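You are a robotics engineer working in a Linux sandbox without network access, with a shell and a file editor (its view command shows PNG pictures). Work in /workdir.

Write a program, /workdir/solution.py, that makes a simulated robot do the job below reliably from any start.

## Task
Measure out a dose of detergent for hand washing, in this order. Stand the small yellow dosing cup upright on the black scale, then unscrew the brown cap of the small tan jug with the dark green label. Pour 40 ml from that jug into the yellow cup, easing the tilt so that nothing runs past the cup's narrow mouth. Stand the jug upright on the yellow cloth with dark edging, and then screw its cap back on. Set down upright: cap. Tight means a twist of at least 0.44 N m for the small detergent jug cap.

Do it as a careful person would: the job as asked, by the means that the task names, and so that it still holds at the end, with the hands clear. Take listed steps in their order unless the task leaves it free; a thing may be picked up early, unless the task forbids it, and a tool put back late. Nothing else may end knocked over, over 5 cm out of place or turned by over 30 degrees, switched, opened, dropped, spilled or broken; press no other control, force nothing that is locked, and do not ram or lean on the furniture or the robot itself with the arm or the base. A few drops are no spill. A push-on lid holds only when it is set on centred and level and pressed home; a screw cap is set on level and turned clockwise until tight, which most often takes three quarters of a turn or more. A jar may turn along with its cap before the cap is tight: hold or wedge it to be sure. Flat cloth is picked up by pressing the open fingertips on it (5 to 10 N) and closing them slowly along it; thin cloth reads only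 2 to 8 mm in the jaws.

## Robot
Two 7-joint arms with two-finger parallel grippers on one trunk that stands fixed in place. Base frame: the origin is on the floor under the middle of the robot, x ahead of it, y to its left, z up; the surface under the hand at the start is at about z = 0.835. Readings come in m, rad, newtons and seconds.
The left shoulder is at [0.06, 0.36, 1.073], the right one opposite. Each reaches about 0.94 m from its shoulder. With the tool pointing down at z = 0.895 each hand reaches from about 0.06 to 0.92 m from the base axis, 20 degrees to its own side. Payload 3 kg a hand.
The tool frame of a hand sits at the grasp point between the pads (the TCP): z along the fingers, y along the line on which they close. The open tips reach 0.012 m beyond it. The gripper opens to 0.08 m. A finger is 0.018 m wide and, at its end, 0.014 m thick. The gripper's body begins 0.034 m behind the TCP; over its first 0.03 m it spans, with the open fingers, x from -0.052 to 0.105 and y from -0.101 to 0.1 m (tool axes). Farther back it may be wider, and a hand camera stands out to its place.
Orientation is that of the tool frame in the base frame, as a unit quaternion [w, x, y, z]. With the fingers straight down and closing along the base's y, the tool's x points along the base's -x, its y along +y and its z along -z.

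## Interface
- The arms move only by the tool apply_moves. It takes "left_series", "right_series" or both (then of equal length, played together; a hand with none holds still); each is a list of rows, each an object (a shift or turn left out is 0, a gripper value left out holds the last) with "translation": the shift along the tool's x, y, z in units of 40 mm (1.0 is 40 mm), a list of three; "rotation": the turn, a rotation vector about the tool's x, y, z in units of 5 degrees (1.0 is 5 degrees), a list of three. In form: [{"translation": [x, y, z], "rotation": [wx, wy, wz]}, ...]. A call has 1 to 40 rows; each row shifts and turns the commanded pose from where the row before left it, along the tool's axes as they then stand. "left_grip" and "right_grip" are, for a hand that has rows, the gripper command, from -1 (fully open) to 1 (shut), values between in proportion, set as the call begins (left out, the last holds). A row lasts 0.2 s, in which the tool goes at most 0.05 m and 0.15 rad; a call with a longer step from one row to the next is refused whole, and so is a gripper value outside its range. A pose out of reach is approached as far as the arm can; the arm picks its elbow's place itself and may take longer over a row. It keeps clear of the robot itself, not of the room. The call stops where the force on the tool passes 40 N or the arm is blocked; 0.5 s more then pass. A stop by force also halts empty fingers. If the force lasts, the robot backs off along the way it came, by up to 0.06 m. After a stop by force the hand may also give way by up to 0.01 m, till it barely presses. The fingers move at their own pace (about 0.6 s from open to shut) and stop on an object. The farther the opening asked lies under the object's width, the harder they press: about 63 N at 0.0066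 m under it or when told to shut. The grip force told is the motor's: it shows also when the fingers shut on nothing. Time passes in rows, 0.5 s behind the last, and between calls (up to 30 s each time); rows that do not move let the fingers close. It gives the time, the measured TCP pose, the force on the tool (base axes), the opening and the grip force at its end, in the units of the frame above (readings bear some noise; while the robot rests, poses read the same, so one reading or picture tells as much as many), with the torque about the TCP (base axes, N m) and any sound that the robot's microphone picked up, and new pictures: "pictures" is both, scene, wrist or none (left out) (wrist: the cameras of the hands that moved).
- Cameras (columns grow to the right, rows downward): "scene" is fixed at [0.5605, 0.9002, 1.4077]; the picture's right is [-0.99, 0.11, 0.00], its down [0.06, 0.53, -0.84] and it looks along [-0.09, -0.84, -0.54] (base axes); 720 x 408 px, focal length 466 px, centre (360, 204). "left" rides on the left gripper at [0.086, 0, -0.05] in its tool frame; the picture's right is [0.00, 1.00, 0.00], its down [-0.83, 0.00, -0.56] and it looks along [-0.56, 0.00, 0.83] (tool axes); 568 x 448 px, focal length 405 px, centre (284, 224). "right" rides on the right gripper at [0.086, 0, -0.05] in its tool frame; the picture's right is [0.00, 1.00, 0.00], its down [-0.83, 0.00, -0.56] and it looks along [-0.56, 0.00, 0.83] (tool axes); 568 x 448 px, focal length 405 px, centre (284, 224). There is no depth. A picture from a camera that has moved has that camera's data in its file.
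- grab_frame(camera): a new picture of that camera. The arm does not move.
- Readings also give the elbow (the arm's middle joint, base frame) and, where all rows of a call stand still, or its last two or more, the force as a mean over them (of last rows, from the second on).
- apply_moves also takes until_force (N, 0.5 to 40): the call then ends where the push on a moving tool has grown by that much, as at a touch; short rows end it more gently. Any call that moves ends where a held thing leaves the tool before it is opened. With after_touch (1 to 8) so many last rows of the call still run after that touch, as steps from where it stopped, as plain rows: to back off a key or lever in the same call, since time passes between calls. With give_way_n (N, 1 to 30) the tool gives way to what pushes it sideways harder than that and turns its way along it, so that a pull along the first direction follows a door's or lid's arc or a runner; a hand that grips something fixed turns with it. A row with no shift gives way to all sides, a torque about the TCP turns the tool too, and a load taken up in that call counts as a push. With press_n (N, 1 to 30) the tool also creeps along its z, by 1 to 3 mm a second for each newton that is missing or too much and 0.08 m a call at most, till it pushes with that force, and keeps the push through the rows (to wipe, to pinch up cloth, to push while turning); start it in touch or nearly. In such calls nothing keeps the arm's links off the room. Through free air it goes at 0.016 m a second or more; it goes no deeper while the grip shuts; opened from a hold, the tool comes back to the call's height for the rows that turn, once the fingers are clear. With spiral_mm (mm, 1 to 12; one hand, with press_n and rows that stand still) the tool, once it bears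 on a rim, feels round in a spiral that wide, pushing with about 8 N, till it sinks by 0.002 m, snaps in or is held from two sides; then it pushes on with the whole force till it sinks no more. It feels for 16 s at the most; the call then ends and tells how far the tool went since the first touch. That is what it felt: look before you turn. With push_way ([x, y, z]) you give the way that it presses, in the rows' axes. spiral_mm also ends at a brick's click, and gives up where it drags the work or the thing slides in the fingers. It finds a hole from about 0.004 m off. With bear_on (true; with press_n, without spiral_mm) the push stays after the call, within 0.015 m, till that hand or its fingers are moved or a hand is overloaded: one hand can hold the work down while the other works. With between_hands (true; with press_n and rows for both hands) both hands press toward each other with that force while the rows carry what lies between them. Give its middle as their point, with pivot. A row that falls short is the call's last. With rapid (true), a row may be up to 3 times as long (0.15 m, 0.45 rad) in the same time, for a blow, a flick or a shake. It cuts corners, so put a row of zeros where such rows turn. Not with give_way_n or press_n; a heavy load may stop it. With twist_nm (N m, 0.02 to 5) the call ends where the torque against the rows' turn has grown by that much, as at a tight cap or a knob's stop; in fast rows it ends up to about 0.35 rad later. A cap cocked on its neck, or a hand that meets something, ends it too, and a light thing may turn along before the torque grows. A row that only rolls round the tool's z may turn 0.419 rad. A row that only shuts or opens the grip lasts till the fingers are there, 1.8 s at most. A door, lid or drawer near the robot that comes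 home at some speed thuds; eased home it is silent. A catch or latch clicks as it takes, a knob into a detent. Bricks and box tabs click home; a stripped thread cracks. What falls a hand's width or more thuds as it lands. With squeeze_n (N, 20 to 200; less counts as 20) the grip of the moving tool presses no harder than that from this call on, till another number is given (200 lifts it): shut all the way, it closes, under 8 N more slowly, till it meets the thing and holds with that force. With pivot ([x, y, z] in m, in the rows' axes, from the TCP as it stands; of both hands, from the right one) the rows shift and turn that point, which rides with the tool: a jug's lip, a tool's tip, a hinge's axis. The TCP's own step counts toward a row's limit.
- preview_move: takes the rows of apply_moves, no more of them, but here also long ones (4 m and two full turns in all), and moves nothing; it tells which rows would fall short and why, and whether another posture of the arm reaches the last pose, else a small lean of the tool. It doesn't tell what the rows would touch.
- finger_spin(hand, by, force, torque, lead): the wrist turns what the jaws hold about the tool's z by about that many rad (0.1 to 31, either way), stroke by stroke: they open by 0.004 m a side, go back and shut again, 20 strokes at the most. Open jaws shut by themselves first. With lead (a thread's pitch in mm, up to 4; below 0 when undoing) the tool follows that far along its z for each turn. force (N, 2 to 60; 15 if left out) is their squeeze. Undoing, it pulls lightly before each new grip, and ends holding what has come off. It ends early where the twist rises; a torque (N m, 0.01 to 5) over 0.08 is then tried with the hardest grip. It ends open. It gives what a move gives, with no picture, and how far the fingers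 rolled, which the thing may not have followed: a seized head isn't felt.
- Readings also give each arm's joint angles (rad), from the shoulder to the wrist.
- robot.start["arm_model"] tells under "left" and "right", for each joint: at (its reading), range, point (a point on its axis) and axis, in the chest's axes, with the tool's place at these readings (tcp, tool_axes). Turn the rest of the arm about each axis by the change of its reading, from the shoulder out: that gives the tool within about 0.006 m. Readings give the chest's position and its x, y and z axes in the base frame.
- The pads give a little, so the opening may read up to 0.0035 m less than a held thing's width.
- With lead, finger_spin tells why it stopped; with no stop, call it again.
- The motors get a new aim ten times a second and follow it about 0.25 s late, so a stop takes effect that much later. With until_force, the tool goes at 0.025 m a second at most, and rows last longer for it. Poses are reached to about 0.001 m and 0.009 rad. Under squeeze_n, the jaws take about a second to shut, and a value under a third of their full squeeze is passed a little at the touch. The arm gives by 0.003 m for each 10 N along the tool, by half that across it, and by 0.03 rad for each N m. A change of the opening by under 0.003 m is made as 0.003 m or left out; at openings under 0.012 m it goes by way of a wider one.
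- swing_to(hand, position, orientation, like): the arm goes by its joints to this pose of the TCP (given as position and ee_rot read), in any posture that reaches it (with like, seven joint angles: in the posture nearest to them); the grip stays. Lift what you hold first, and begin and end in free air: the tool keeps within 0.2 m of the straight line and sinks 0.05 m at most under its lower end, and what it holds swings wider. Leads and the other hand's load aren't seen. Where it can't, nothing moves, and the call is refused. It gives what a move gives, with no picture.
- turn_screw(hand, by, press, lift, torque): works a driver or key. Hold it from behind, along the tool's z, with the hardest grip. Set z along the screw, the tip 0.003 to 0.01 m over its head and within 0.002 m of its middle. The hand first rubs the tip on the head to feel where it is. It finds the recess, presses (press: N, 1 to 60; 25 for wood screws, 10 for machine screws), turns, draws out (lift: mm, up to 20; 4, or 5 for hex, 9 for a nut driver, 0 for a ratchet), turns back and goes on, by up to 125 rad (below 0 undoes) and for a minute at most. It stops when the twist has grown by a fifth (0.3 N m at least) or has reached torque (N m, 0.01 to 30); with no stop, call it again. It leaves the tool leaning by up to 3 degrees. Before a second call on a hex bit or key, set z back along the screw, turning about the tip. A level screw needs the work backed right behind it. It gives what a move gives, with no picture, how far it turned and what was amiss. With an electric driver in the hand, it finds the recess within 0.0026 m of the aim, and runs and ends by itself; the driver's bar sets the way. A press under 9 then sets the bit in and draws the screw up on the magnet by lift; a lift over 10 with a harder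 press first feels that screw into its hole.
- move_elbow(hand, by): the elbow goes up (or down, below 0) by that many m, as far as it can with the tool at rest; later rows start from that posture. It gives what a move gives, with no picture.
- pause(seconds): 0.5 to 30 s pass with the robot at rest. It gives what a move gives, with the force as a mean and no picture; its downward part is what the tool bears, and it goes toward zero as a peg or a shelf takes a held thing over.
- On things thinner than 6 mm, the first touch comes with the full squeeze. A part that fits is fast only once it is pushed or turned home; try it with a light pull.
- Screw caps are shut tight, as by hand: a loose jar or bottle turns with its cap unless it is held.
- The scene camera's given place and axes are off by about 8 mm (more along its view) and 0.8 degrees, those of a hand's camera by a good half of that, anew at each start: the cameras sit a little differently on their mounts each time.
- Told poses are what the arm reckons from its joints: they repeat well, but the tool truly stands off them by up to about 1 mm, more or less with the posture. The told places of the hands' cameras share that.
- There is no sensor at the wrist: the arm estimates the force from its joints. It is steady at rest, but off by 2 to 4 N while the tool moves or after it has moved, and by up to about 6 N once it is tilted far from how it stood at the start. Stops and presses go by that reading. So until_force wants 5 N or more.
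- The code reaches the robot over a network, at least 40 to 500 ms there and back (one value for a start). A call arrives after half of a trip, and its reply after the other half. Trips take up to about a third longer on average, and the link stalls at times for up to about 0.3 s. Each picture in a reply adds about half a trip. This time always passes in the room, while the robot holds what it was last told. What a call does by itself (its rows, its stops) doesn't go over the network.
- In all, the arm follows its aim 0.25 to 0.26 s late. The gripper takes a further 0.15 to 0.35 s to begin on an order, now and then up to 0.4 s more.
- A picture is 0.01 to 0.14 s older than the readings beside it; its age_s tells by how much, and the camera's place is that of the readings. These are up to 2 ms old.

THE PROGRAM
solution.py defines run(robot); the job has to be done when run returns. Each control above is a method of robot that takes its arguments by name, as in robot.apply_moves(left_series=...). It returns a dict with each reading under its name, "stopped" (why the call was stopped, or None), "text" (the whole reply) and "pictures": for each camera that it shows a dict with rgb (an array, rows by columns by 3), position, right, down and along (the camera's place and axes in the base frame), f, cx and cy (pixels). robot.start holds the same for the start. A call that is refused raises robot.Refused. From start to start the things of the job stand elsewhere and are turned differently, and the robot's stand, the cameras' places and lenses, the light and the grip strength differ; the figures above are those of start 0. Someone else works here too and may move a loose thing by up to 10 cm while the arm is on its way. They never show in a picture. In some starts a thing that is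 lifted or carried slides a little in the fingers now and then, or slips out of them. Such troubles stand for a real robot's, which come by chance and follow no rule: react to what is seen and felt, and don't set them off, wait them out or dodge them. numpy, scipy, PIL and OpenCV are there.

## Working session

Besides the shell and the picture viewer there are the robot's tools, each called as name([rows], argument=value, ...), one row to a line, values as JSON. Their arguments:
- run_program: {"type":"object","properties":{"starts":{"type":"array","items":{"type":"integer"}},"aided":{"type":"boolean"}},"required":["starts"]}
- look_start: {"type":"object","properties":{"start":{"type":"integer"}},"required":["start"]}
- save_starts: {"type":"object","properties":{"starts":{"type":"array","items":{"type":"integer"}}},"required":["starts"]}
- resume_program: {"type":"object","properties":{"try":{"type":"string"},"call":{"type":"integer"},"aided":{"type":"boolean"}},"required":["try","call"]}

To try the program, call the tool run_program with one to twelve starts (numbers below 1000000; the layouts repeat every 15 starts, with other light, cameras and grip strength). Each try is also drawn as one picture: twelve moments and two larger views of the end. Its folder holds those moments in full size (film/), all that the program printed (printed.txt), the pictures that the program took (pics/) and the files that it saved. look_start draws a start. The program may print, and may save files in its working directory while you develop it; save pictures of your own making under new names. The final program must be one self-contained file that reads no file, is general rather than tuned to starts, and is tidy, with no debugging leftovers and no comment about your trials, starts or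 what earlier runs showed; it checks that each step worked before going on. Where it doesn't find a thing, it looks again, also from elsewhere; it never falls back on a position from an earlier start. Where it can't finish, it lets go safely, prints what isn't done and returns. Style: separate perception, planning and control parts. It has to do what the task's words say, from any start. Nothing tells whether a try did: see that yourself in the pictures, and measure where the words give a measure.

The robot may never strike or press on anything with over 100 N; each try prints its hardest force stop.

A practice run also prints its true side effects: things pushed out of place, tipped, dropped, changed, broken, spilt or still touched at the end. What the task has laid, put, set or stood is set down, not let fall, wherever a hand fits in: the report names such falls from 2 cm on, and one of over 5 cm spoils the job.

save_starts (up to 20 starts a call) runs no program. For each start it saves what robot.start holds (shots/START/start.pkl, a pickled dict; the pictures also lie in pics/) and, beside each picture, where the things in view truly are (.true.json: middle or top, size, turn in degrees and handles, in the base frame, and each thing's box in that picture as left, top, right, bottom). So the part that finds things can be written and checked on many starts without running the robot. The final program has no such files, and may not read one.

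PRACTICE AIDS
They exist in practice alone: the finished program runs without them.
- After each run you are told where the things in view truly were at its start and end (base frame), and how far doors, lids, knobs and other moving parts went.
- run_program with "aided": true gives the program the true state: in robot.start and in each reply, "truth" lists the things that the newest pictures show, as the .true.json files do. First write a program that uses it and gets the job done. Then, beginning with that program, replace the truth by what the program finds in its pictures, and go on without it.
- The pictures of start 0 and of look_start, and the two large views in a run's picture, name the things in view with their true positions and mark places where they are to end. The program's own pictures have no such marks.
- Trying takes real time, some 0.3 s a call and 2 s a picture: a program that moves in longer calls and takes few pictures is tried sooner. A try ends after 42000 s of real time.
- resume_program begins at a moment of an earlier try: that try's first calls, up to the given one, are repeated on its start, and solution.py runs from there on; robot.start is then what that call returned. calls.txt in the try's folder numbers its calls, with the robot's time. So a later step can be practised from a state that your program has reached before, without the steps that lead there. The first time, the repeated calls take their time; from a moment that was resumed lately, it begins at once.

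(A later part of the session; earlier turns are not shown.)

```bash
cd /workdir/dev; cat p5*.py
```

```text
# ============================================================================ planning

SHOULDERS = {"left": np.array([0.06, 0.36, 1.073]), "right": np.array([0.06, -0.36, 1.073])}
UPPER_ARM, FOREARM = 0.327, 0.393
PARKED = {"left": Pose([0.42, 0.58, 1.2], tool_axes(0)), "right": Pose([0.42, -0.34, 1.24], tool_axes(0))}
EASY_AZIMUTH = {"left": -15, "right": 25}
CLEAR_Z = COUNTER_Z + 0.26  # a hand above this passes over the jug, even with the cup in its jaws

# Pictures that cover the counter in front of the arms: point looked at, azimuth, dip, distance.
OVERVIEW = {
    "right": [((0.55, 0.05, 0.88), -35, 98, 0.42), ((0.56, 0.11, 0.92), 10, 103, 0.42),
              ((0.53, 0.16, 0.89), 40, 85, 0.44), ((0.50, 0.28, 0.84), 65, 94, 0.42)],
    "left": [((0.53, 0.36, 0.84), 45, 90, 0.43), ((0.53, 0.42, 0.84), 0, 100, 0.44), ((0.53, 0.32, 0.84), -35, 88, 0.48),
             ((0.56, 0.16, 0.93), -60, 100, 0.42), ((0.56, 0.18, 0.93), -5, 105, 0.42)],
}
WORKSPACE = (0.55, 0.28), 0.38  # middle and half width
SEARCH_PLACES = {"left": [(0.55, 0.25), (0.55, 0.45), (0.55, 0.7), (0.55, 0.0)], "right": [(0.55, 0.25), (0.55, 0.05), (0.55, -0.15), (0.55, 0.45)]}

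SIDE_GRIP = Pose([-0.0175, 0, FLANK_GRIP.z], tool_axes(0, 20))  # on the jug's flanks, from the side without the handle

# The jug's yaw at each of its stations, and the heading of the pour from the handle's.
OPENING_YAW, WAITING_YAW, POURING_YAW, RESTING_YAW, POUR_HEADING = -85, -75, -110, -70, 55
POUR_POINT = 0.013 * heading(POUR_HEADING) + 0.157 * UP  # where the stream leaves the jug
JUG_POINTS = solid(JUG)
RIGHTS_ITSELF = 22  # the lean from which cup and cap safely rock onto their feet


def overreach(side, tool):
    """How far the wrist would lie beyond the arm's easy reach."""
    wrist = tool.inv()(SHOULDERS[side]) + [0, 0, 0.21]
    return max(0, np.hypot(wrist[2], np.linalg.norm(wrist[:2]) - 0.088) - 0.695)


def within_reach(side, tool):
    """The pose, drawn toward the shoulder if need be."""
    return tool.shifted(-1.2 * overreach(side, tool) * heading(bearing(tool.p - SHOULDERS[side])))


def wrist_and_elbow(side, tool):
    """Where they lie when the elbow is as high as it can be."""
    toward = tool.inv()(SHOULDERS[side])[:2]
    wrist = tool([*(0.088 * toward / np.linalg.norm(toward)), -0.21])
    line = SHOULDERS[side] - wrist
    length, hinge = np.linalg.norm(line), heading(bearing(line) - 90)
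    bend = np.arccos(np.clip((FOREARM**2 + length**2 - UPPER_ARM**2) / (2 * FOREARM * length), -1, 1))
    return wrist, wrist + FOREARM / length * exp_rot(bend * hinge) @ line


def forearm_points(side, tool):
    """Points on the forearm's underside."""
    wrist, elbow = wrist_and_elbow(side, tool)
    across = heading(bearing(elbow - wrist) + 90)
    offsets = [0.085 * np.sin(a) * across - 0.06 * np.cos(a) * UP for a in np.linspace(-1.4, 1.4, 9)]
    return np.vstack([np.linspace(wrist, elbow, 20) + offset for offset in offsets])


def azimuth_range(side, place):
    """How far the wrist turns a downward tool at a place."""
    return bearing(place.p - SHOULDERS[side]) + np.array({"left": (-180, 85), "right": (-85, 180)}[side])


def unwrapped(azimuth, low, high):
    return (low + high) / 2 + wrap(azimuth - (low + high) / 2)


# ---------------------------------------------------------------------------- where to look from

def camera_at(target, azimuth, dip, distance):
    """Tool pose from which the hand's camera looks at a point."""
    camera = Pose(R=tool_axes(azimuth, dip)) @ CAMERA_ON_TOOL
    return Pose(np.asarray(target) - distance * camera.R[:, 2] - camera.p, tool_axes(azimuth, dip))


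def looks_around(side, place):
    """Tool poses for pictures of one place from three sides."""
    return [camera_at([*place[:2], COUNTER_Z + 0.06], EASY_AZIMUTH[side] + offset, dip, 0.37) for offset, dip in ((50, 92), (0, 108), (-50, 92))]


def looks_at_neck(side, jug):
    """Tool poses over the jug, for pictures of its neck from two sides."""
    return [on_axis(jug, SHUT_JUG_GRIP.z + height, EASY_AZIMUTH[side] + offset) for height, offset in ((0.11, 40), (0.08, -20))]


def watching_poses(scale):
    """Tool poses from which the right camera sees display, cup and jug at once; the closest come first."""
    target = scale([0.05, 0.02, 0.075])
    return [camera_at(target, *choice) for choice in ((85, 62, 0.32), (90, 55, 0.34), (75, 66, 0.35))]


# ---------------------------------------------------------------------------- where things go

def beside_scale(scale, ahead, left, yaw=0.0):
    return standing(scale([SCALE_MIDDLE + ahead, left, 0]), COUNTER_Z, yaw)


def off_cloth(wanted, cloth, clearance):
    """The place nearest to the one wanted that leaves this much room to the cloth."""
    places = [wanted.shifted([dx, dy, 0]) for dx, dy in product(np.arange(-0.02, 0.051, 0.01), np.arange(-0.05, 0.061, 0.01))]
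    return min(places, key=lambda place: place.apart(wanted) + 5 * max(0, clearance - cloth.distance(place.p)))


def opening_place(scale, cloth):
    """Where the jug stands for opening: in both hands' reach, between the scale and the cloth."""
    return off_cloth(beside_scale(scale, -0.05, -0.25, OPENING_YAW), cloth, 0.11)


def cap_places(scale, cloth):
    """Where the cap may wait, well back from the counter's edge: behind the jug as it is opened, or where there is room to right it."""
    behind = within_reach("right", Pose(beside_scale(scale, 0.085, -0.3).p + 0.12 * UP, tool_axes(0)))
    return [off_cloth(standing(behind.p, COUNTER_Z), cloth, 0.05), off_cloth(beside_scale(scale, 0.035, -0.25), cloth, 0.1)]


def waiting_place(scale):
    """Where the jug hangs ready for pouring."""
    return beside_scale(scale, -0.05, 0.18, WAITING_YAW)


def resting_place(cloth):
    """The jug with its heavy end well inside the soft edge of the cloth."""
    return standing(cloth.p + 0.016 * heading(RESTING_YAW), CLOTH_Z, RESTING_YAW)


def stands_at(pose, place, within=0.03):
    return pose.apart(place) < within and abs(pose.p[2] - place.p[2]) < 0.008 and pose.lean < 7


# ---------------------------------------------------------------------------- how to grip, carry and put down

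# What stands about the work place, as boxes from the scale's middle: low corner, high corner, and the gap to keep if possible.
CABINET_X = 0.245
CLUTTER = {
    "counter": ((-9, -9, -9), (9, 9, 0), 0.002),
    "wall": ((0.36, -9, 0), (9, 9, 9), 0.02),
    "wall cabinet": ((CABINET_X, -9, 0.33), (9, 9, 9), 0.035),
    "bottles": ((0.25, -0.345, 0), (9, 9, 9), 0.035),
    "soap": ((0.23, -0.41, 0), (9, 9, 0.026), 0.006),
    "sponge": ((0.12, -0.25, 0), (9, -0.14, 0.034), 0.006),
    "tins": ((0.155, -0.25, 0), (9, 9, 0.034), 0.006),
    "spray can": ((-0.035, -0.62, 0), (0.02, -0.565, 0.16), 0.025),
    "sink": ((-9, -9, 0), (9, -0.645, 0.27), 0.025),
}
TOUCHING = 6  # the crowding at which a hand all but touches


def box_gap(points, low, high):
    """How near the points come to a box; below zero if they reach into it."""
    return np.maximum(low - points, points - high).max(1).min()


class Room:
    """Where one arm has room: clear of the clutter about an origin, of the scale, and of other obstacles given as points."""

    def __init__(self, side, origin, scale, obstacles):
        self.side, self.origin, self.into_scale = side, origin, beside_scale(scale, 0, 0, scale.yaw).inv()
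        self.obstacles = cKDTree(np.vstack([*obstacles, np.zeros((1, 3))]))

    def crowding(self, *tools, load=()):
        """A cost that sets in as hand, forearm or load come near anything."""
        body = np.vstack([HAND, *load])
        points = np.vstack([part for tool in tools for part in (tool(body), forearm_points(self.side, tool))])
        shares = [self.obstacles.query(points, distance_upper_bound=0.035)[0].min() / 0.035,
                  box_gap(self.into_scale(points), [*-SCALE_HALF, -9], [*SCALE_HALF, SCALE_HEIGHT]) / 0.004]
        shares += [box_gap(points - self.origin, low, high) / gap for low, high, gap in CLUTTER.values()]
        return 9 * max(0, 1 - min(shares)) ** 2

    def way_down_to(self, tool):
        """Poses on the straight line by which a hand comes down from the free room."""
        return poses_between(in_free_room(self.side, tool, self.origin), tool, np.linspace(0, 1, 4))


def backed_off(tool, distance):
    return tool @ Pose([0, 0, -distance])


def is_low(tool):
    return bool(tool(HAND)[:, 2].min() < CLEAR_Z - 0.005)


def in_free_room(side, tool, origin):
    """The pose raised over the things and drawn away from the wall cabinet, to where the hand can turn and travel."""
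    tool = tool.raised(is_low(tool) * (CLEAR_Z - tool(HAND)[:, 2].min()))
    too_far = max(tool(HAND)[:, 0].max(), tool.p[0] + HAND[:, 0].max()) - (origin[0] + CABINET_X - 0.025)
    return within_reach(side, tool.shifted([-max(too_far, 0), 0, 0]))


def on_axis(pose, height, azimuth, held=Pose(R=tool_axes(0))):
    """Tool pose that puts the TCP, or the foot of what is held, on a thing's axis and in line with it."""
    R = exp_rot(swing_between(tool_axes(azimuth) @ held.R[:, 2], pose.R[:, 2])) @ tool_axes(azimuth)
    return Pose(pose(height * UP) - R @ held.p, R)


def righting_dip(thing, in_hand):
    """The dip at which a held thing stands as near upright as the counter lets the hand go, and the lean that is left."""
    ups = np.array([tool_axes(0, dip)[2] for dip in range(180)])
    room = (HAND @ ups.T).min(0) - (in_hand(np.vstack(thing.shape)) @ ups.T).min(0)
    leans = np.where(room > 0.003, np.degrees(np.arccos(np.clip(ups @ in_hand.R[:, 2], -1, 1))), 180)
    return leans.argmin(), leans.min()


def plan_pick(thing, room):
    """Tool pose that grips the cup or the cap, however it lies, so that it can then be stood up best; and its cost.

    The cost is infinite if the hand can't get there safely.
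    """
    side, axis, pose = room.side, thing.pose.R[:, 2], thing.pose
    lies, (low, high) = abs(axis[2]) < 0.95, azimuth_range(side, pose)
    points = pose(np.vstack(thing.shape))
    length = np.ptp(points @ axis)
    azimuths = bearing(axis) + np.arange(-360, 361, 90) if lies else EASY_AZIMUTH[side] + np.arange(-270, 271, 15)
    dips = np.arange(54, 115, 4 if lies else 12)

    def gripping(azimuth, dip):
        by_its_ends = lies and abs(heading(azimuth) @ axis) < 0.1
        height = length / 2 if by_its_ends else thing.grip.z if axis[2] > -0.95 else length - thing.grip.z
        tool = Pose(pose(height * UP), tool_axes(azimuth, dip))
        return tool.raised(max(0, points[:, 2].min() + 0.007 - tool(OPEN_FINGERS)[:, 2].min()))

    def cost(choice):
        tool = gripping(*choice)
        far, near = approach_along(tool)[0]
        stretch = max(overreach(side, pose) for pose in (far, near, tool))
        on_the_way, at_the_grip = room.crowding(*room.way_down_to(far), near), room.crowding(tool)
        if on_the_way > TOUCHING or stretch > 0.02:
            return np.inf
        lean = righting_dip(thing, tool.inv() @ pose)[1]
        second_go = lean / 10 if lean <= RIGHTS_ITSELF else 5
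        unease = abs(choice[1] - 90) / 40 + abs(choice[0] - EASY_AZIMUTH[side]) / 200
        return max(on_the_way, at_the_grip) + 200 * stretch + second_go + unease

    least, best = min((cost(choice), choice) for choice in product(azimuths[(low <= azimuths) & (azimuths <= high)], dips))
    return gripping(*best), least


def plan_put(thing, place, room):
    """Tool pose that stands the held cup or cap on a place. If the grip doesn't allow that, it is laid there for a better one."""
    side, (dip, lean) = room.side, righting_dip(thing, thing.in_holder)
    wanted, held_dip = tool_angles(thing.holder.pose)
    outward, (low, high) = bearing(place.p - SHOULDERS[side]), azimuth_range(side, place)
    if lean > RIGHTS_ITSELF and thing.pose.lean < 135:
        wanted, dip = wanted + outward - bearing(-thing.pose.R[:, 2]), held_dip
    elif dip < 75:
        wanted = EASY_AZIMUTH[side]
    azimuths = [np.clip(unwrapped(wanted, low, high), low, high), *np.arange(low, high, 15)]
    if dip > 115:  # the arm tips the fingers that far only to its sides
        azimuths = outward + {"left": 1, "right": -1}[side] * np.array([-120, -105, -135, -150, 80])

    def putting(azimuth):
        held = Pose(R=tool_axes(azimuth, dip)) @ thing.in_holder
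        return Pose(place.p - [*held.p[:2], held(np.vstack(thing.shape))[:, 2].min()], tool_axes(azimuth, dip))

    def cost(azimuth):
        tool = putting(azimuth)
        crowding = room.crowding(tool, *room.way_down_to(backed_off(tool, 0.07)))
        return crowding + 200 * overreach(side, tool) + abs(azimuth - azimuths[0]) / 100

    return putting(min(azimuths, key=cost))


def low_route(thing, goal, room, roll_near):
    """The two poses by which a held thing goes across to above a goal as low as there is room; none if it has to go high."""
    start, load = thing.holder.pose, [thing.in_holder(part) for part in thing.shape]
    for lift in (0.018, 0.04, 0.08, 0.13):
        ends = [within_reach(room.side, pose.at_height(max(start.p[2], goal.p[2]) + lift)) for pose in (start, goal)]
        crowding = room.crowding(*poses_between(*ends, np.linspace(0, 1, 16), roll_near), load=load)
        if crowding < min(room.crowding(*ends, load=load) + 1, TOUCHING):
            return ends
    return []


def jug_swing(azimuth, jug, goal):
    """Of the jug's turn to a goal, either way round, the part that the left wrist can make from this azimuth."""
    wanted, azimuth = wrap(goal.yaw - jug.yaw), unwrapped(azimuth, *azimuth_range("left", jug))
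    swings = [np.clip(azimuth + way, *azimuth_range("left", goal)) - azimuth for way in (wanted, wanted - np.copysign(360, wanted))]
    return min(swings, key=lambda swing: abs(wrap(wanted - swing)))


def plan_top_grip(jug, goal, room):
    """Tool pose that takes the jug by its top so that the wrist can then turn it to its goal."""
    def cost(azimuth):
        wanted = goal.yaw - jug.pose.yaw
        swing = jug_swing(azimuth, jug.pose, goal)
        strain = abs(swing) + max(abs(azimuth + 45), abs(azimuth + swing + 45))
        return room.crowding(on_axis(jug.pose, jug.grip.z, azimuth)) + abs(wrap(wanted - swing)) / 15 + strain / 200

    return on_axis(jug.pose, jug.grip.z, min(np.arange(*azimuth_range("left", jug.pose), 10), key=cost))


def approach_along(grip):
    """The poses to look from on the way to a grip, and those of the last stretch."""
    return [backed_off(grip, 0.11), backed_off(grip, 0.04)], [backed_off(grip, 0.036), grip]


def approach_flanks(jug):
    """The same for the grip on the jug's flanks."""
    grip = jug @ SIDE_GRIP
    high = jug @ Pose(SIDE_GRIP.p + [-0.09, 0, 0.17], tool_axes(0, 65))
    return [high], [backed_off(grip, 0.07).raised(0.01), backed_off(grip, 0.04), grip]


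def flanks_are_open(jug, room):
    return abs(wrap(jug.yaw + 91)) < 29 and room.crowding(*approach_flanks(jug)[1]) < TOUCHING


def jug_route(start, goal, cup):
    """Poses of the upright jug that lead to above a goal: low over the counter, and past the cup in front of it."""
    z = COUNTER_Z + 0.052
    lane = [standing([cup.p[0] - 0.084, np.clip(end.p[1], cup.p[1] - 0.25, cup.p[1] + 0.12)], z, -90) for end in (start, goal)]
    return [standing(start.p, z, start.yaw), *(lane if start.apart(goal) > 0.05 else []), standing(goal.p, z, goal.yaw)]


def pouring_tool(tilt, cup, scale, jug_in_hand):
    """Tool pose for a tilt of the jug: it swings in from its waiting place, and pours into the cup from as low as is safe."""
    share = eased(min(tilt / Dosing.FIRST_TILT, 1))
    yaw = WAITING_YAW + share * (POURING_YAW - WAITING_YAW)
    R = turn(np.cross(UP, heading(yaw + POUR_HEADING)), tilt) @ turn(UP, yaw)
    jug = Pose(share * cup.p + (1 - share) * waiting_place(scale)(POUR_POINT) - R @ POUR_POINT, R)
    tool = jug @ jug_in_hand.inv()
    points = np.vstack([jug(JUG_POINTS), tool(HAND)])
    off_cup = np.linalg.norm(points[:, :2] - cup.p[:2], axis=1) - CUP_RADIUS - 0.01
    off_scale = np.max(np.abs(scale.inv()(points)[:, :2] - [SCALE_MIDDLE, 0]) - SCALE_HALF, axis=1) - 0.01
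    floor = np.max([np.full(len(points), COUNTER_Z + 0.018), cup.p[2] + CUP_HEIGHT + 0.016 - np.maximum(off_cup, 0) * 2,
                    COUNTER_Z + SCALE_HEIGHT + 0.023 - np.maximum(off_scale, 0)], axis=0)
    return tool.raised(np.max(floor - points[:, 2]))


def tilt_steps(tilts):
    """The tilts, one a row, that lead from the first of these through the others: gently, but quickly back to stop a stream."""
    steps = []
    for start, goal in zip(tilts, tilts[1:]):
        count = np.ceil(abs(goal - start) / (7 if Dosing.FIRST_TILT <= goal < start else 2.6))
        steps += list(np.linspace(start, goal, 1 + max(1, int(count)))[1:])
    return steps


def eased(share):
    return share**2 * (3 - 2 * share)


def swing_and_roll(start, goal, roll_near):
    """The turn to a goal as a swing of the fingers and a roll about them, which goes the way round that is nearest to roll_near. In rad."""
    relative = start.R.T @ goal.R
    swing = swing_between(UP, relative[:, 2])
    roll = np.radians(Pose(R=exp_rot(-swing) @ relative).yaw)
    return swing, roll + 2 * np.pi * np.round((roll_near - roll) / (2 * np.pi))


def poses_between(start, goal, shares, roll_near=0.0):
    swing, roll = swing_and_roll(start, goal, roll_near)
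    return [Pose(start.p + s * (goal.p - start.p), start.R @ exp_rot(s * swing) @ exp_rot(s * roll * UP)) for s in shares]


def rows_between(start, goal, pace, roll_near=0.0):
    """Rows for apply_moves along a straight line."""
    swing, roll = swing_and_roll(start, goal, roll_near)
    count = max(np.linalg.norm(goal.p - start.p) / pace.step, np.degrees(np.hypot(np.linalg.norm(swing), roll)) / pace.angle, 1)
    shares = eased(np.linspace(0, 1, int(np.ceil(1.5 * count)) + 1)) if pace.eased else np.linspace(0, 1, int(np.ceil(count)) + 1)
    poses = poses_between(start, goal, shares, roll_near)
    steps = [a.inv() @ b for a, b in zip(poses, poses[1:])]
    return [{"translation": (s.p / 0.04).tolist(), "rotation": (np.degrees(log_rot(s.R)) / 5).tolist()} for s in steps]


# ---------------------------------------------------------------------------- how far to tilt

class Dosing:
    """Chooses the jug's tilts from the weights read so far, in grams.

    Most of the dose runs in as a thin stream. The rest is added by dips, which end by themselves. So is what follows a
    stall, since a stream that has stalled may come again with a gush.
    """

    FIRST_TILT, LAST_TILT, EASE_BACK, STALL = 50.0, 100.0, 5.0, 1.6
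    BY_DIPS = 6  # grams

    def __init__(self, dose, empty):
        self.dose, self.empty = dose, empty
        self.tilt, self.poured, self.gain = self.FIRST_TILT, 0, 0.0
        self.flow_tilt, self.flow_poured = self.LAST_TILT, 0  # when the cup was last seen to fill

    @property
    def is_over(self):
        return self.poured >= self.dose - 1 or self.tilt >= self.LAST_TILT

    @property
    def is_stalled(self):
        return self.tilt > self.flow_tilt + self.STALL

    @property
    def wants_stream(self):
        """Whether there is room for a stream, with what is still on its way into the cup."""
        return self.poured + 1.5 * self.gain < self.dose - self.BY_DIPS and not self.is_stalled and not self.is_over

    @property
    def rest_tilt(self):
        """A tilt at which nothing runs."""
        return max(min(self.tilt, self.flow_tilt) - self.EASE_BACK, self.FIRST_TILT)

    def is_plausible(self, weight):
        """A leap in the weight is a misread display, a touch or a gush: each calls for a halt."""
        return weight is not None and -2 <= weight - self.empty - self.poured <= 9

    def note(self, weight, at_rest=False):
        poured = weight - self.empty
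        self.gain, self.poured = 0.0 if at_rest else 0.5 * self.gain + 0.5 * max(poured - self.poured, 0), poured
        if poured >= self.flow_poured + 2:
            self.flow_tilt, self.flow_poured = self.tilt, poured

    def fall_back(self):
        """The pour is to go on from a little short of where it was."""
        self.tilt = max(self.tilt - 2, self.FIRST_TILT)

    def next_tilt(self):
        good_gain = np.clip((self.dose - self.poured) / 8, 0.6, 2.5)
        if self.poured <= 0:
            self.tilt += 0.8
        elif self.gain < 0.6 * good_gain:
            self.tilt += 0.25
        elif self.gain > 2 * good_gain:
            self.tilt -= 0.5
        return self.tilt

    def next_dip(self):
        """The tilts of a dip; in a stall it doesn't dwell."""
        return [self.tilt] * (1 if self.is_stalled else 4) + [self.rest_tilt]

    def note_dip(self, weight):
        gain = weight - self.empty - self.poured
        if self.is_stalled and gain >= 2:
            self.tilt = max(self.tilt - 0.6 * gain, self.flow_tilt)
        elif gain < 2:
            self.tilt += 0.5 if gain < 1 else 0.2
        self.note(weight, at_rest=True)
```

```bash
cd /workdir/dev; cat p6*.py; cat hook.py
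```

```text
# ============================================================================ control

# A pace: metres and degrees a row at the most, and whether to ease in and out.
Pace = namedtuple("Pace", "step angle eased")
FREE, NEAR, TOUCH = Pace(0.045, 8, False), Pace(0.02, 6, False), Pace(0.004, 1, False)
CARRY, BRIMFUL, TILTING = Pace(0.03, 8, True), Pace(0.025, 4, True), Pace(0.03, 8, False)
WRIST_MIDDLE = -0.785  # rad, the middle of the last joint's range
WRIST_SENSE = {"left": -1, "right": 1}  # how that joint runs as the tool rolls


class Trouble(Exception):
    """Something didn't work out; the step may be tried again."""


class FellShort(Trouble):
    """A hand didn't get to its goal."""


class Arm:
    """One arm with its gripper and its camera."""

    def __init__(self, robot, side):
        self.robot, self.side, self.readings = robot, side, robot.start
        self.camera = Camera()
        self.goal = self.pose  # of the last rows
        self.origin = np.array([*WORKSPACE[0], COUNTER_Z])  # of the clutter
        self.held = self.grip = self.held_gap = None

    def reading(self, name):
        return self.readings[f"{self.side}_{name}"]

    @property
    def pose(self):
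        return Pose(self.reading("position"), Rotation.from_quat(np.roll(self.reading("ee_rot"), -1)).as_matrix())

    @property
    def gap(self):
        return self.reading("finger_gap")

    def command(self, control, **arguments):
        """Call the robot, and make sure that what is held is still there."""
        try:
            self.readings = getattr(self.robot, control)(**arguments)
        except self.robot.Refused as refusal:
            raise Trouble(f"the robot refused {control}: {refusal}")
        stopped = self.readings["stopped"] or ""
        if self.held and (self.gap < self.held_gap - 0.008 or f"({self.side} hand): the held thing left" in stopped):
            lost = self.held
            self.note_hold(None)
            lost.located = False
            raise Trouble(f"the {lost.name} slipped out of the {self.side} hand")
        return stopped

    def play(self, rows, **options):
        """Play rows, as far as the arm reaches; gives why they were stopped, if they were."""
        for first in range(0, len(rows), 40):
            stopped = self.command("apply_moves", **{f"{self.side}_series": rows[first:first + 40]}, **options)
            if stopped or any("out of reach" in name for name in self.readings):
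                return stopped
        return ""

    def follow(self, poses, pace, start=None, unwind=None, **options):
        """Go through poses in straight lines. On the line to the pose unwind, the wrist rolls toward its middle."""
        rows, self.goal = [], poses[-1]
        for here, there in zip([start or self.pose, *poses], poses):
            rows += rows_between(here, there, pace, self.roll_to_middle(there) if there is unwind else 0)
        return self.play(rows, **options)

    def roll_to_middle(self, goal):
        """The tool's roll in rad that would leave the wrist in the middle of its range at this goal."""
        sweep = wrap(bearing(goal.p - SHOULDERS[self.side]) - bearing(self.pose.p - SHOULDERS[self.side]))
        return np.radians(sweep) * goal.R[2, 2] - WRIST_SENSE[self.side] * (self.reading("joint angles")[6] - WRIST_MIDDLE)

    def move(self, *poses, pace=NEAR, within=0.004, unwind=None):
        """Go through poses and make sure of the last."""
        for _ in range(3):
            stopped = self.follow(poses, pace, unwind=unwind)
            distance, angle = self.pose.gap(poses[-1])
            if distance < within and angle < 2 or stopped or distance > 0.02 or angle > 10:
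                break
            poses, pace, unwind = poses[-1:], NEAR, None
        if distance > 0.006 or angle > 3:
            raise FellShort(f"the {self.side} hand stopped {1000 * distance:.0f} mm and {angle:.0f} degrees short. {stopped}")

    def free(self, pose):
        return in_free_room(self.side, pose, self.origin)

    def raise_elbow(self):
        self.command("move_elbow", hand=self.side, by=0.15)

    def travel(self, goal):
        """Go to a pose by way of the free room over the things. An elbow that has sagged is raised, to keep the forearm off them."""
        if self.pose.gap(goal)[0] < 0.004 and self.pose.gap(goal)[1] < 2:
            return
        if self.reading("elbow")[2] < wrist_and_elbow(self.side, self.pose)[1][2] - 0.05 and not is_low(self.pose):
            self.raise_elbow()
        over = self.free(goal)
        self.move(self.free(self.pose), over, goal, pace=CARRY if self.held else FREE, unwind=over)

    def carry(self, goal, room):
        """Bring what is held to a pose: as low as there is room, so that it has little way to fall if it slips."""
        route = low_route(self.held, goal, room, self.roll_to_middle(goal))
        if route:
            self.move(*route, goal, pace=CARRY, unwind=route[-1])
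        else:
            self.travel(goal)

    def park(self):
        self.travel(PARKED[self.side])

    def wait(self, seconds):
        self.command("pause", seconds=seconds)

    def look(self):
        """A picture from here. It also tells if a held thing has slid in the jaws; what that hides is disregarded."""
        view = View(self.robot.grab_frame(camera=self.side)["pictures"][self.side], self.camera, self.gap)
        if self.held:
            seen = confirm([view], self.held.look, self.held.pose, IN_JAWS, self.pose)
            if seen and has_slid(seen, self.held.pose):
                self.held.pose = seen
            view.cover(self.held.shape, self.held.pose)
        return view

    def look_from(self, pose):
        """A picture from this pose, or from as near to it as the arm gets."""
        with suppress(FellShort):
            self.travel(self.free(pose))
        return self.look()

    def ease_to(self, pose, force=8):
        """Go slowly over a stretch that has to be free; gives whether it was."""
        for _ in range(2):
            self.follow([pose], TOUCH, until_force=force)
            if self.pose.gap(pose)[0] < 0.004:
                return True
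        return False

    def lower(self, onto, force=6):
        """Go down to a pose, and past it if need be, till what is held bears on something. An early stop is tested anew."""
        for again in range(5):
            before = self.pose
            if not self.follow([onto.raised(-0.025)], TOUCH, until_force=force):
                break
            if self.pose.p[2] < onto.p[2] + 0.004 or again and self.pose.gap(before)[0] < 0.003:
                return
        raise Trouble(f"the {self.held.name} found nothing to stand on")

    def shut_on(self, name, way, grip):
        """Go the last stretch to a grip and shut the jaws."""
        if len(way) > 1:
            self.move(*way[:-1], within=0.002)
        if not self.ease_to(way[-1]):
            raise Trouble(f"the {self.side} hand met something on its way to the {name}")
        self.play([{}], **{f"{self.side}_grip": 1}, squeeze_n=grip.squeeze)
        if not grip.narrowest < self.gap < grip.widest:
            raise Trouble(f"the {self.side} jaws shut to {1000 * self.gap:.0f} mm, which isn't the {name}")

    def take(self, thing, way, grip):
        thing.located = False
        self.shut_on(thing.name, way, grip)
        thing.located = True
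        self.note_hold(thing, grip)

    def note_hold(self, thing, grip=None):
        if self.held:
            self.held.pass_to(None)
        self.held, self.grip, self.held_gap = thing, grip, self.gap
        if thing:
            thing.pass_to(self)

    def open(self):
        self.note_hold(None)
        if self.gap < 0.075:
            self.play([{}], **{f"{self.side}_grip": -1})

    def withdraw(self):
        """Let go, draw back along the fingers and rise into the free room."""
        self.open()
        if is_low(self.pose):
            azimuth, dip = tool_angles(self.pose)
            back = backed_off(self.pose, 0.07)
            if self.follow([back, self.free(Pose(back.p, tool_axes(azimuth, np.clip(dip, 65, 115))))], NEAR):
                raise Trouble(f"the {self.side} hand met something as it withdrew")

    def put_down(self):
        """Set what is held on whatever is under it."""
        if self.held:
            self.lower(self.pose.raised(COUNTER_Z - self.held.pose.p[2]))
        self.withdraw()

    def spin(self, by_rad, torque, lead_mm):
        return self.command("finger_spin", hand=self.side, by=by_rad, force=60, torque=torque, lead=lead_mm)


# ---- dev hook
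import pickle as _pk, traceback as _tb
_LOG=dict(views=[],events=[],calls=[]); _T={}
def _note(r):
    if isinstance(r.get('truth'),list):
        return {t['name']:t for t in r['truth'] if t['name'] in('dosing cap','small detergent jug','small detergent jug cap','powder scale','microfibre cloth')}
    return {}
def _where(n=3): return [f.name for f in _tb.extract_stack() if f.filename.endswith('solution.py') and f.name not in('<module>','<listcomp>','<genexpr>','<lambda>','run','attempt','_where','_lookh','g','f','confirm','find','_check','command','play','follow')][-n:]
class _Rob:
    def __init__(s,r): s._r=r; s.start=r.start; s.Refused=r.Refused; s.n=0; s.t=0
    def __getattr__(s,name):
        def f(**k):
            r=getattr(s._r,name)(**k); s.n+=1; s.t=r.get('t',s.t)
            s.truth=_note(r); _T.update(s.truth)
            _LOG['calls'].append((s.n,name,{a:(len(b) if a.endswith('series') else b) for a,b in k.items()},{**{a:b for a,b in r.items() if a not in('pictures','truth','text')},'where':_where(9)}))
            odd={a:b for a,b in r.items() if 'sound' in a or 'hear' in a}
            if odd or (r.get('stopped') and 'until_force' not in k and name!='finger_spin'): print('  call',s.n,name,r.get('t'),r.get('stopped'),odd,_where())
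            return r
        return f
_look=Arm.look
def _lookh(self):
    self._id=len(_LOG['views'])
    v=_look(self); v.id=self._id; v.truth=self.robot.truth
    _LOG['views'].append(dict(side=self.side,gap=v.gap,truth=v.truth,call=self.robot.n,step=_where(9),readings={a:b for a,b in self.readings.items() if a not in('pictures','truth','text')},covered=v.covered))
    return v
Arm.look=_lookh
def _name(look): return [n for n in('CUP_LOOK','CAP_LOOK','OPEN_JUG_LOOK','SHUT_JUG_LOOK','SCALE_LOOK') if globals()[n] is look][0]
_MID={'CUP_LOOK':('dosing cap',[0,0,.0285]),'CAP_LOOK':('small detergent jug cap',[0,0,.021]),'SCALE_LOOK':('powder scale',[.085,0,.009])}
def _check(kind,name,views,r,args):
    ids=[getattr(v,'id',len(_LOG['views'])) for v in views]
    _LOG['events'].append((kind,name,ids,[(x.p,x.R) if isinstance(x,Pose) else x for x in args],r and (r.p,r.R),_where(9)))
    T={}
    for v in views: T.update(getattr(v,'truth',None) or _R.truth)
    key,mid=_MID.get(name,('small detergent jug',[.018,0,.088])); t=T.get(key)
    if r is None: print('  none:',kind,name,'v',ids[-1],_where(2),t and (t['centre'],t['tilt'])); return
    if t is None: return
    e=(r(np.array(mid))-t['centre'])*1e3; ey=0 if name[:3] in('CUP','CAP') or t['tilt']>20 else wrap(r.yaw-t['yaw']-90*('SCALE' in name))
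    if np.linalg.norm(e)>(7 if 'aim_holds' in _where(9) else 3.5) or abs(ey)>4 or abs(r.lean-t['tilt'])>5: print('  off:',kind,name,'v',ids[-1],e.round(1).tolist(),round(float(ey),1),'lean',round(float(r.lean),1),t['tilt'],_where(2))
_find,_confirm,_fc=find,confirm,find_cloth
def find(views,thing,*a):
    r=_find(views,thing,*a); _check('find',_name(thing.look),views,r,a); return r
def confirm(views,look,*a):
    r=_confirm(views,look,*a); _check('confirm',_name(look),views,r,a); return r
def find_cloth(views,*a):
    r=_fc(views,*a); t=_T.get('microfibre cloth'); _LOG['events'].append(('cloth','cloth',[v.id for v in views],a,r and (r.p,cv2.convexHull(r.points[:,:2].astype(np.float32))),_where(9)))
    if r is None or t and np.linalg.norm((r.p-t['centre'])[:2]-[-.02,.014])>0.006: print('  cloth',r and r.p.round(3),t and t['centre'])
    return r
_read=DisplayReader.read
def _readh(self,view,scale):
    r=_read(self,view,scale); _LOG.setdefault('reads',[]).append((view.id,r,_J.tilt,_R.t,(scale.p,scale.R))); return r
DisplayReader.read=_readh
_cal=Camera.calibrate
def _calh(self,views):
    r=_cal(self,views); _LOG.setdefault('cams',{})[_LOG['views'][views[0].id]['side']]=(self.mount.p,self.mount.R,self.white); return r
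Camera.calibrate=_calh
_att=Job.attempt
def _atth(self,step):
    global _J; _J=self
    r=_att(self,step); _LOG.setdefault('steps',[]).append((step.__name__,_R.n,_R.t)); return r
Job.attempt=_atth
_run=run
def run(robot):
    global _R; _R=_Rob(robot)
    try: _run(_R)
    finally:
        _pk.dump(_LOG,open('log.pkl','wb')); print('steps',[(n,round(t)) for _,n,t in _LOG.get('steps',[])])
```

```bash
cd /workdir/dev; sed -n 1,290p p7*.py
```

```text
DOSE_ML, DOSE_SLACK_ML, GRAMS_PER_ML = 40, 3, 1.05
CAP_TWIST = 0.6  # N m, a safe way past tight
THREAD_MM = 3
ATTEMPTS, MOST_POURS = 5, 40


class Job:
    """The steps of the job. Each looks at how things stand, so it can be begun again after a trouble."""

    def __init__(self, robot):
        self.left, self.right = Arm(robot, "left"), Arm(robot, "right")
        self.scale = Thing("scale", SCALE_LOOK)
        self.jug = Thing("jug", SHUT_JUG_LOOK, SHUT_JUG_GRIP)
        self.cup = Thing("cup", CUP_LOOK, CUP_GRIP, side_lean=86)
        self.cap = Thing("cap", CAP_LOOK, CAP_GRIP, side_lean=97)
        self.cloth, self.cap_is_loose = None, False
        self.reader = DisplayReader()
        self.dosing, self.tilt = None, 0

    # ------------------------------------------------------------------------ making room

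    def other_than(self, arm):
        return self.right if arm is self.left else self.left

    def room_for(self, arm, thing):
        """The room that an arm has for handling a thing."""
        things = [self.jug, self.cup] + [self.cap] * (self.cap.located and not self.cap_is_on)
        obstacles = [other.pose(solid(other.shape)) for other in things if other is not thing]
        if self.other_than(arm).held is self.jug:
            obstacles.append(self.other_than(arm).pose(HAND))
        return Room(arm.side, arm.origin, self.scale.pose, obstacles)

    def make_way_for(self, arm):
        """Park the other hand, unless it holds the jug."""
        if self.other_than(arm).held is not self.jug:
            self.other_than(arm).park()

    def make_ready(self, arm):
        """Give a hand the room to itself, and have it set down what it holds."""
        self.make_way_for(arm)
        if arm.held is self.cap:
            self.set_down(arm, self.places_for(self.cap)[-1])
        elif arm.held:
            arm.put_down()

    # ------------------------------------------------------------------------ looking

    def search(self, arm, name, last, finder):
        """Look about the place where a thing was last, then along the counter. Gives the find and the pictures."""
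        self.make_ready(arm)
        for place in ([last.p, last.p] if last else []) + SEARCH_PLACES[arm.side]:
            views = [arm.look_from(pose) for pose in looks_around(arm.side, place)]
            found = finder(views, place, 0.2)
            if found:
                return found, views
        raise Trouble(f"the {name} wasn't found")

    def seek(self, arm, thing):
        thing.pose, views = self.search(arm, thing.name, thing.pose, lambda views, *area: find(views, thing, *area))
        thing.located = True
        return views

    def seek_cloth(self):
        self.cloth, views = self.search(self.right, "cloth", self.cloth, find_cloth)
        return views

    def locate(self, arm, thing):
        """Make sure that a thing's pose is known; the scale is checked in the same pictures as the cup."""
        if not thing.located:
            views = self.seek(arm, thing)
            if thing is self.cup and views[1].shows(self.scale.pose(PAN_AT), 80) and not self.recognise(views, self.scale):
                self.seek(arm, self.scale)
        if thing is self.jug and thing.pose.lean > 20:
            raise Trouble("the jug doesn't stand upright")

    @staticmethod
    def recognise(views, thing):
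        """Make a thing's pose exact; gives whether it is seen about where it should be."""
        lies = 20 < thing.pose.lean < 160
        seen = confirm(views, thing.look, thing.pose, LIES_ANYHOW if lies else level_spread(thing, thing.pose))
        thing.pose, thing.located = seen or thing.pose, seen is not None
        return thing.located

    def close_in(self, arm, thing, plan):
        """Go toward a grip and keep looking at the thing on the way. Gives the last stretch, for the thing as it then lies."""
        self.make_ready(arm)
        for _ in range(4):
            self.locate(arm, thing)
            hovers, stretch = ([thing.pose.inv() @ pose for pose in poses] for poses in plan())
            for hover in hovers:
                (arm.travel if hover is hovers[0] else arm.move)(thing.pose @ hover)
                if not self.recognise([arm.look()], thing):
                    break
            else:
                return [thing.pose @ pose for pose in stretch]
            arm.withdraw()
        raise Trouble(f"the {thing.name} couldn't be made out from near by")

    def look_at_neck(self, arm):
        """Make the jug's pose exact, and that of the cap if it sits on the neck."""
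        jug, cap = self.jug, self.cap
        self.make_ready(arm)
        views = [arm.look_from(pose) for pose in looks_at_neck(arm.side, jug.pose)]
        on_neck = confirm(views, CAP_LOOK, jug.pose @ Pose(CAP_SEAT * UP), SITS_ON_NECK)
        if on_neck:
            cap.pose, cap.located = on_neck, True
            for view in views:
                view.cover(CAP, on_neck)
        elif self.cap_is_on:
            cap.located = False
        seen = confirm(views, OPEN_JUG_LOOK, jug.pose, STANDS_LEANING)
        if seen is None:
            self.release_jug()
            raise Trouble("the jug isn't where it should be")
        jug.pose, jug.located = seen, True
        self.note_cap(on_neck is not None)

    @property
    def cap_is_on(self):
        return self.jug.look is SHUT_JUG_LOOK

    def note_cap(self, is_on):
        self.jug.look, self.jug.grip = (SHUT_JUG_LOOK, SHUT_JUG_GRIP) if is_on else (OPEN_JUG_LOOK, OPEN_JUG_GRIP)

    def cap_sits_within(self, height):
        """Whether the cap was seen level on the neck, at most this far above its seat."""
        on_jug = self.jug.pose.inv() @ self.cap.pose
        return on_jug.p[2] < CAP_SEAT + height and on_jug.lean < 8

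    # ------------------------------------------------------------------------ handling the cup and the cap

    def places_for(self, thing):
        return cap_places(self.scale.pose, self.cloth) if thing is self.cap else [Pose(self.scale.pose(PAN_AT))]

    def is_in_place(self, thing):
        return any(stands_at(thing.pose, place) for place in self.places_for(thing))

    def hand_for_cap(self):
        """The right hand, unless the left gets at the cap much better."""
        right, left = (plan_pick(self.cap, self.room_for(arm, self.cap))[1] for arm in (self.right, self.left))
        return self.left if left + 4 < right else self.right

    def fetch(self, arm, thing):
        def plan():
            grip, cost = plan_pick(thing, self.room_for(arm, thing))
            if cost == np.inf:
                thing.located = False
                raise Trouble(f"the {thing.name} is where the hand can't get at it")
            return approach_along(grip)

        arm.take(thing, self.close_in(arm, thing, plan), thing.grip)

    def set_down(self, arm, place):
        thing, room = arm.held, self.room_for(arm, arm.held)
        put = plan_put(thing, place, room)
        arm.carry(put.raised(0.015), room)
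        if abs(tool_angles(put)[1] - 90) < 25:
            arm.lower(put, force=5)
        else:
            arm.ease_to(put.raised(0.001))
        thing.located = False
        arm.withdraw()

    def stand(self, arm, thing):
        """Have the cup or the cap upright in its place, from wherever and however it lies."""
        for _ in range(5):
            if not thing.holder:
                self.locate(arm, thing)
                if self.is_in_place(thing):
                    return
                self.fetch(self.hand_for_cap() if thing is self.cap else arm, thing)
            self.set_down(thing.holder, self.places_for(thing)[-1])
        raise Trouble(f"the {thing.name} wouldn't stay upright in its place")

    # ------------------------------------------------------------------------ handling the jug

    def jug_stands_at(self, place):
        return stands_at(self.jug.pose, place, 0.02) and abs(wrap(self.jug.pose.yaw - place.yaw)) < 8

    def bring_jug_to(self, place):
        """Carry and turn the jug by its top, in as many goes as the wrist needs."""
        left, jug = self.left, self.jug
        for _ in range(4):
            if self.jug_stands_at(place):
                return
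            left.take(jug, self.close_in(left, jug, lambda: approach_along(plan_top_grip(jug, place, self.room_for(left, jug)))), jug.grip)
            azimuth = tool_angles(left.pose)[0]
            swing = jug_swing(azimuth, jug.pose, place)
            turning = [on_axis(place, jug.grip.z, azimuth + share * swing) for share in (0, 0.5, 1)]
            level = max(left.pose.p[2], turning[0].p[2]) + 0.036
            left.move(left.pose.at_height(level), turning[0].at_height(level), *(pose.raised(0.02) for pose in turning[1:]), pace=CARRY)
            left.lower(turning[-1], force=7)
            left.withdraw()
            jug.pose = standing(jug.pose.p, place.p[2], jug.pose.yaw)
        raise Trouble("the jug couldn't be turned into place")

    def hold_jug(self, place=None):
        """Have the jug in the left hand by its flanks: at this place, or else wherever the hand can get at them."""
        left, jug = self.left, self.jug

        def is_ready():
            return self.jug_stands_at(place) if place else flanks_are_open(jug.pose, self.room_for(left, jug))

        for _ in range(4):
            if left.grip is FLANK_GRIP:
                return
            self.make_ready(left)
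            self.locate(left, jug)
            if not is_ready():
                self.bring_jug_to(place or opening_place(self.scale.pose, self.cloth))
            way = self.close_in(left, jug, lambda: approach_flanks(jug.pose))
            if is_ready():
                left.take(jug, way, FLANK_GRIP)
        raise Trouble("the jug didn't stay where it could be held")

    def release_jug(self):
        self.make_way_for(self.left)
        self.left.withdraw()
        self.jug.located = False

    def carry_jug(self, goal, height):
        """Carry the jug by its flanks till it hangs this far above a goal."""
        self.make_way_for(self.left)
        route = [*jug_route(self.jug.pose, goal, self.cup.pose), goal.raised(height)]
        self.left.move(*(pose @ self.jug.in_holder.inv() for pose in route), pace=BRIMFUL)

    def lift_jug_aside(self):
        self.hold_jug()
        place = waiting_place(self.scale.pose)
        if self.jug.pose.gap(place.raised(0.018))[0] > 0.01:
            self.carry_jug(place, 0.018)

    def tilt_to(self, *tilts):
        """Go through tilts. They go on from the goal of the last call, so that small steps add up."""
        left = self.left
        poses = [pouring_tool(tilt, self.cup.pose, self.scale.pose, self.jug.in_holder) for tilt in tilt_steps([self.tilt, *tilts])]
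        start, self.tilt = left.goal if self.tilt and left.pose.gap(left.goal)[0] < 0.008 else left.pose, tilts[-1]
        stopped = left.follow(poses, TILTING, start)
        if stopped or left.pose.gap(left.goal)[0] > 0.008:
            self.tilt = self.jug.pose.lean
            raise Trouble(f"the jug didn't follow its tilt. {stopped}")

    # ------------------------------------------------------------------------ pouring

    def take_up_watch(self):
        """Put the right camera where it reads the scale."""
        for pose in watching_poses(self.scale.pose):
            with suppress(FellShort):
                self.right.travel(pose.shifted([-0.02, -0.1, 0]))
                self.right.move(pose)
            if self.reader.read(self.right.look(), self.scale.pose) is not None:
                return
        self.scale.located = self.cup.located = False
        raise Trouble("the display can't be read")

    def weigh(self):
        """The weight once it has stopped rising, and the last picture."""
        last = None
        for _ in range(8):
            view = self.right.look()
            weight = self.reader.read(view, self.scale.pose)
            if None not in (weight, last) and last - weight in (0, 1):
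                return weight, view
            last = weight
            self.left.wait(1.5)
        raise Trouble("the display doesn't come to rest")

    def aim_holds(self, view):
        """Whether the cup stands where it did and the jug sits in the jaws as it did; if it has slid, that is noted."""
        cup = confirm([view], CUP_LOOK, self.cup.pose, STANDS_ROUND)
        if cup is None or cup.apart(self.cup.pose) > 0.012:
            self.cup.located = False
            raise Trouble("the cup isn't seen where it was put")
        jug = confirm([view], OPEN_JUG_LOOK, self.jug.pose, IN_JAWS, self.left.pose)
        if jug is None or np.linalg.norm(jug(POUR_POINT) - self.jug.pose(POUR_POINT)) < 0.007 and jug.gap(self.jug.pose)[1] < 2.5:
            return True
        self.jug.pose = jug
        return False

    def pour_stream(self):
        """Ease the tilt up till the dose is near or something is amiss, then tilt back till the stream stops."""
        dosing = self.dosing
        dosing.fall_back()
        while dosing.wants_stream:
            self.tilt_to(dosing.next_tilt())
            view = self.right.look()
            weight = self.reader.read(view, self.scale.pose)
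            if not dosing.is_plausible(weight):
```

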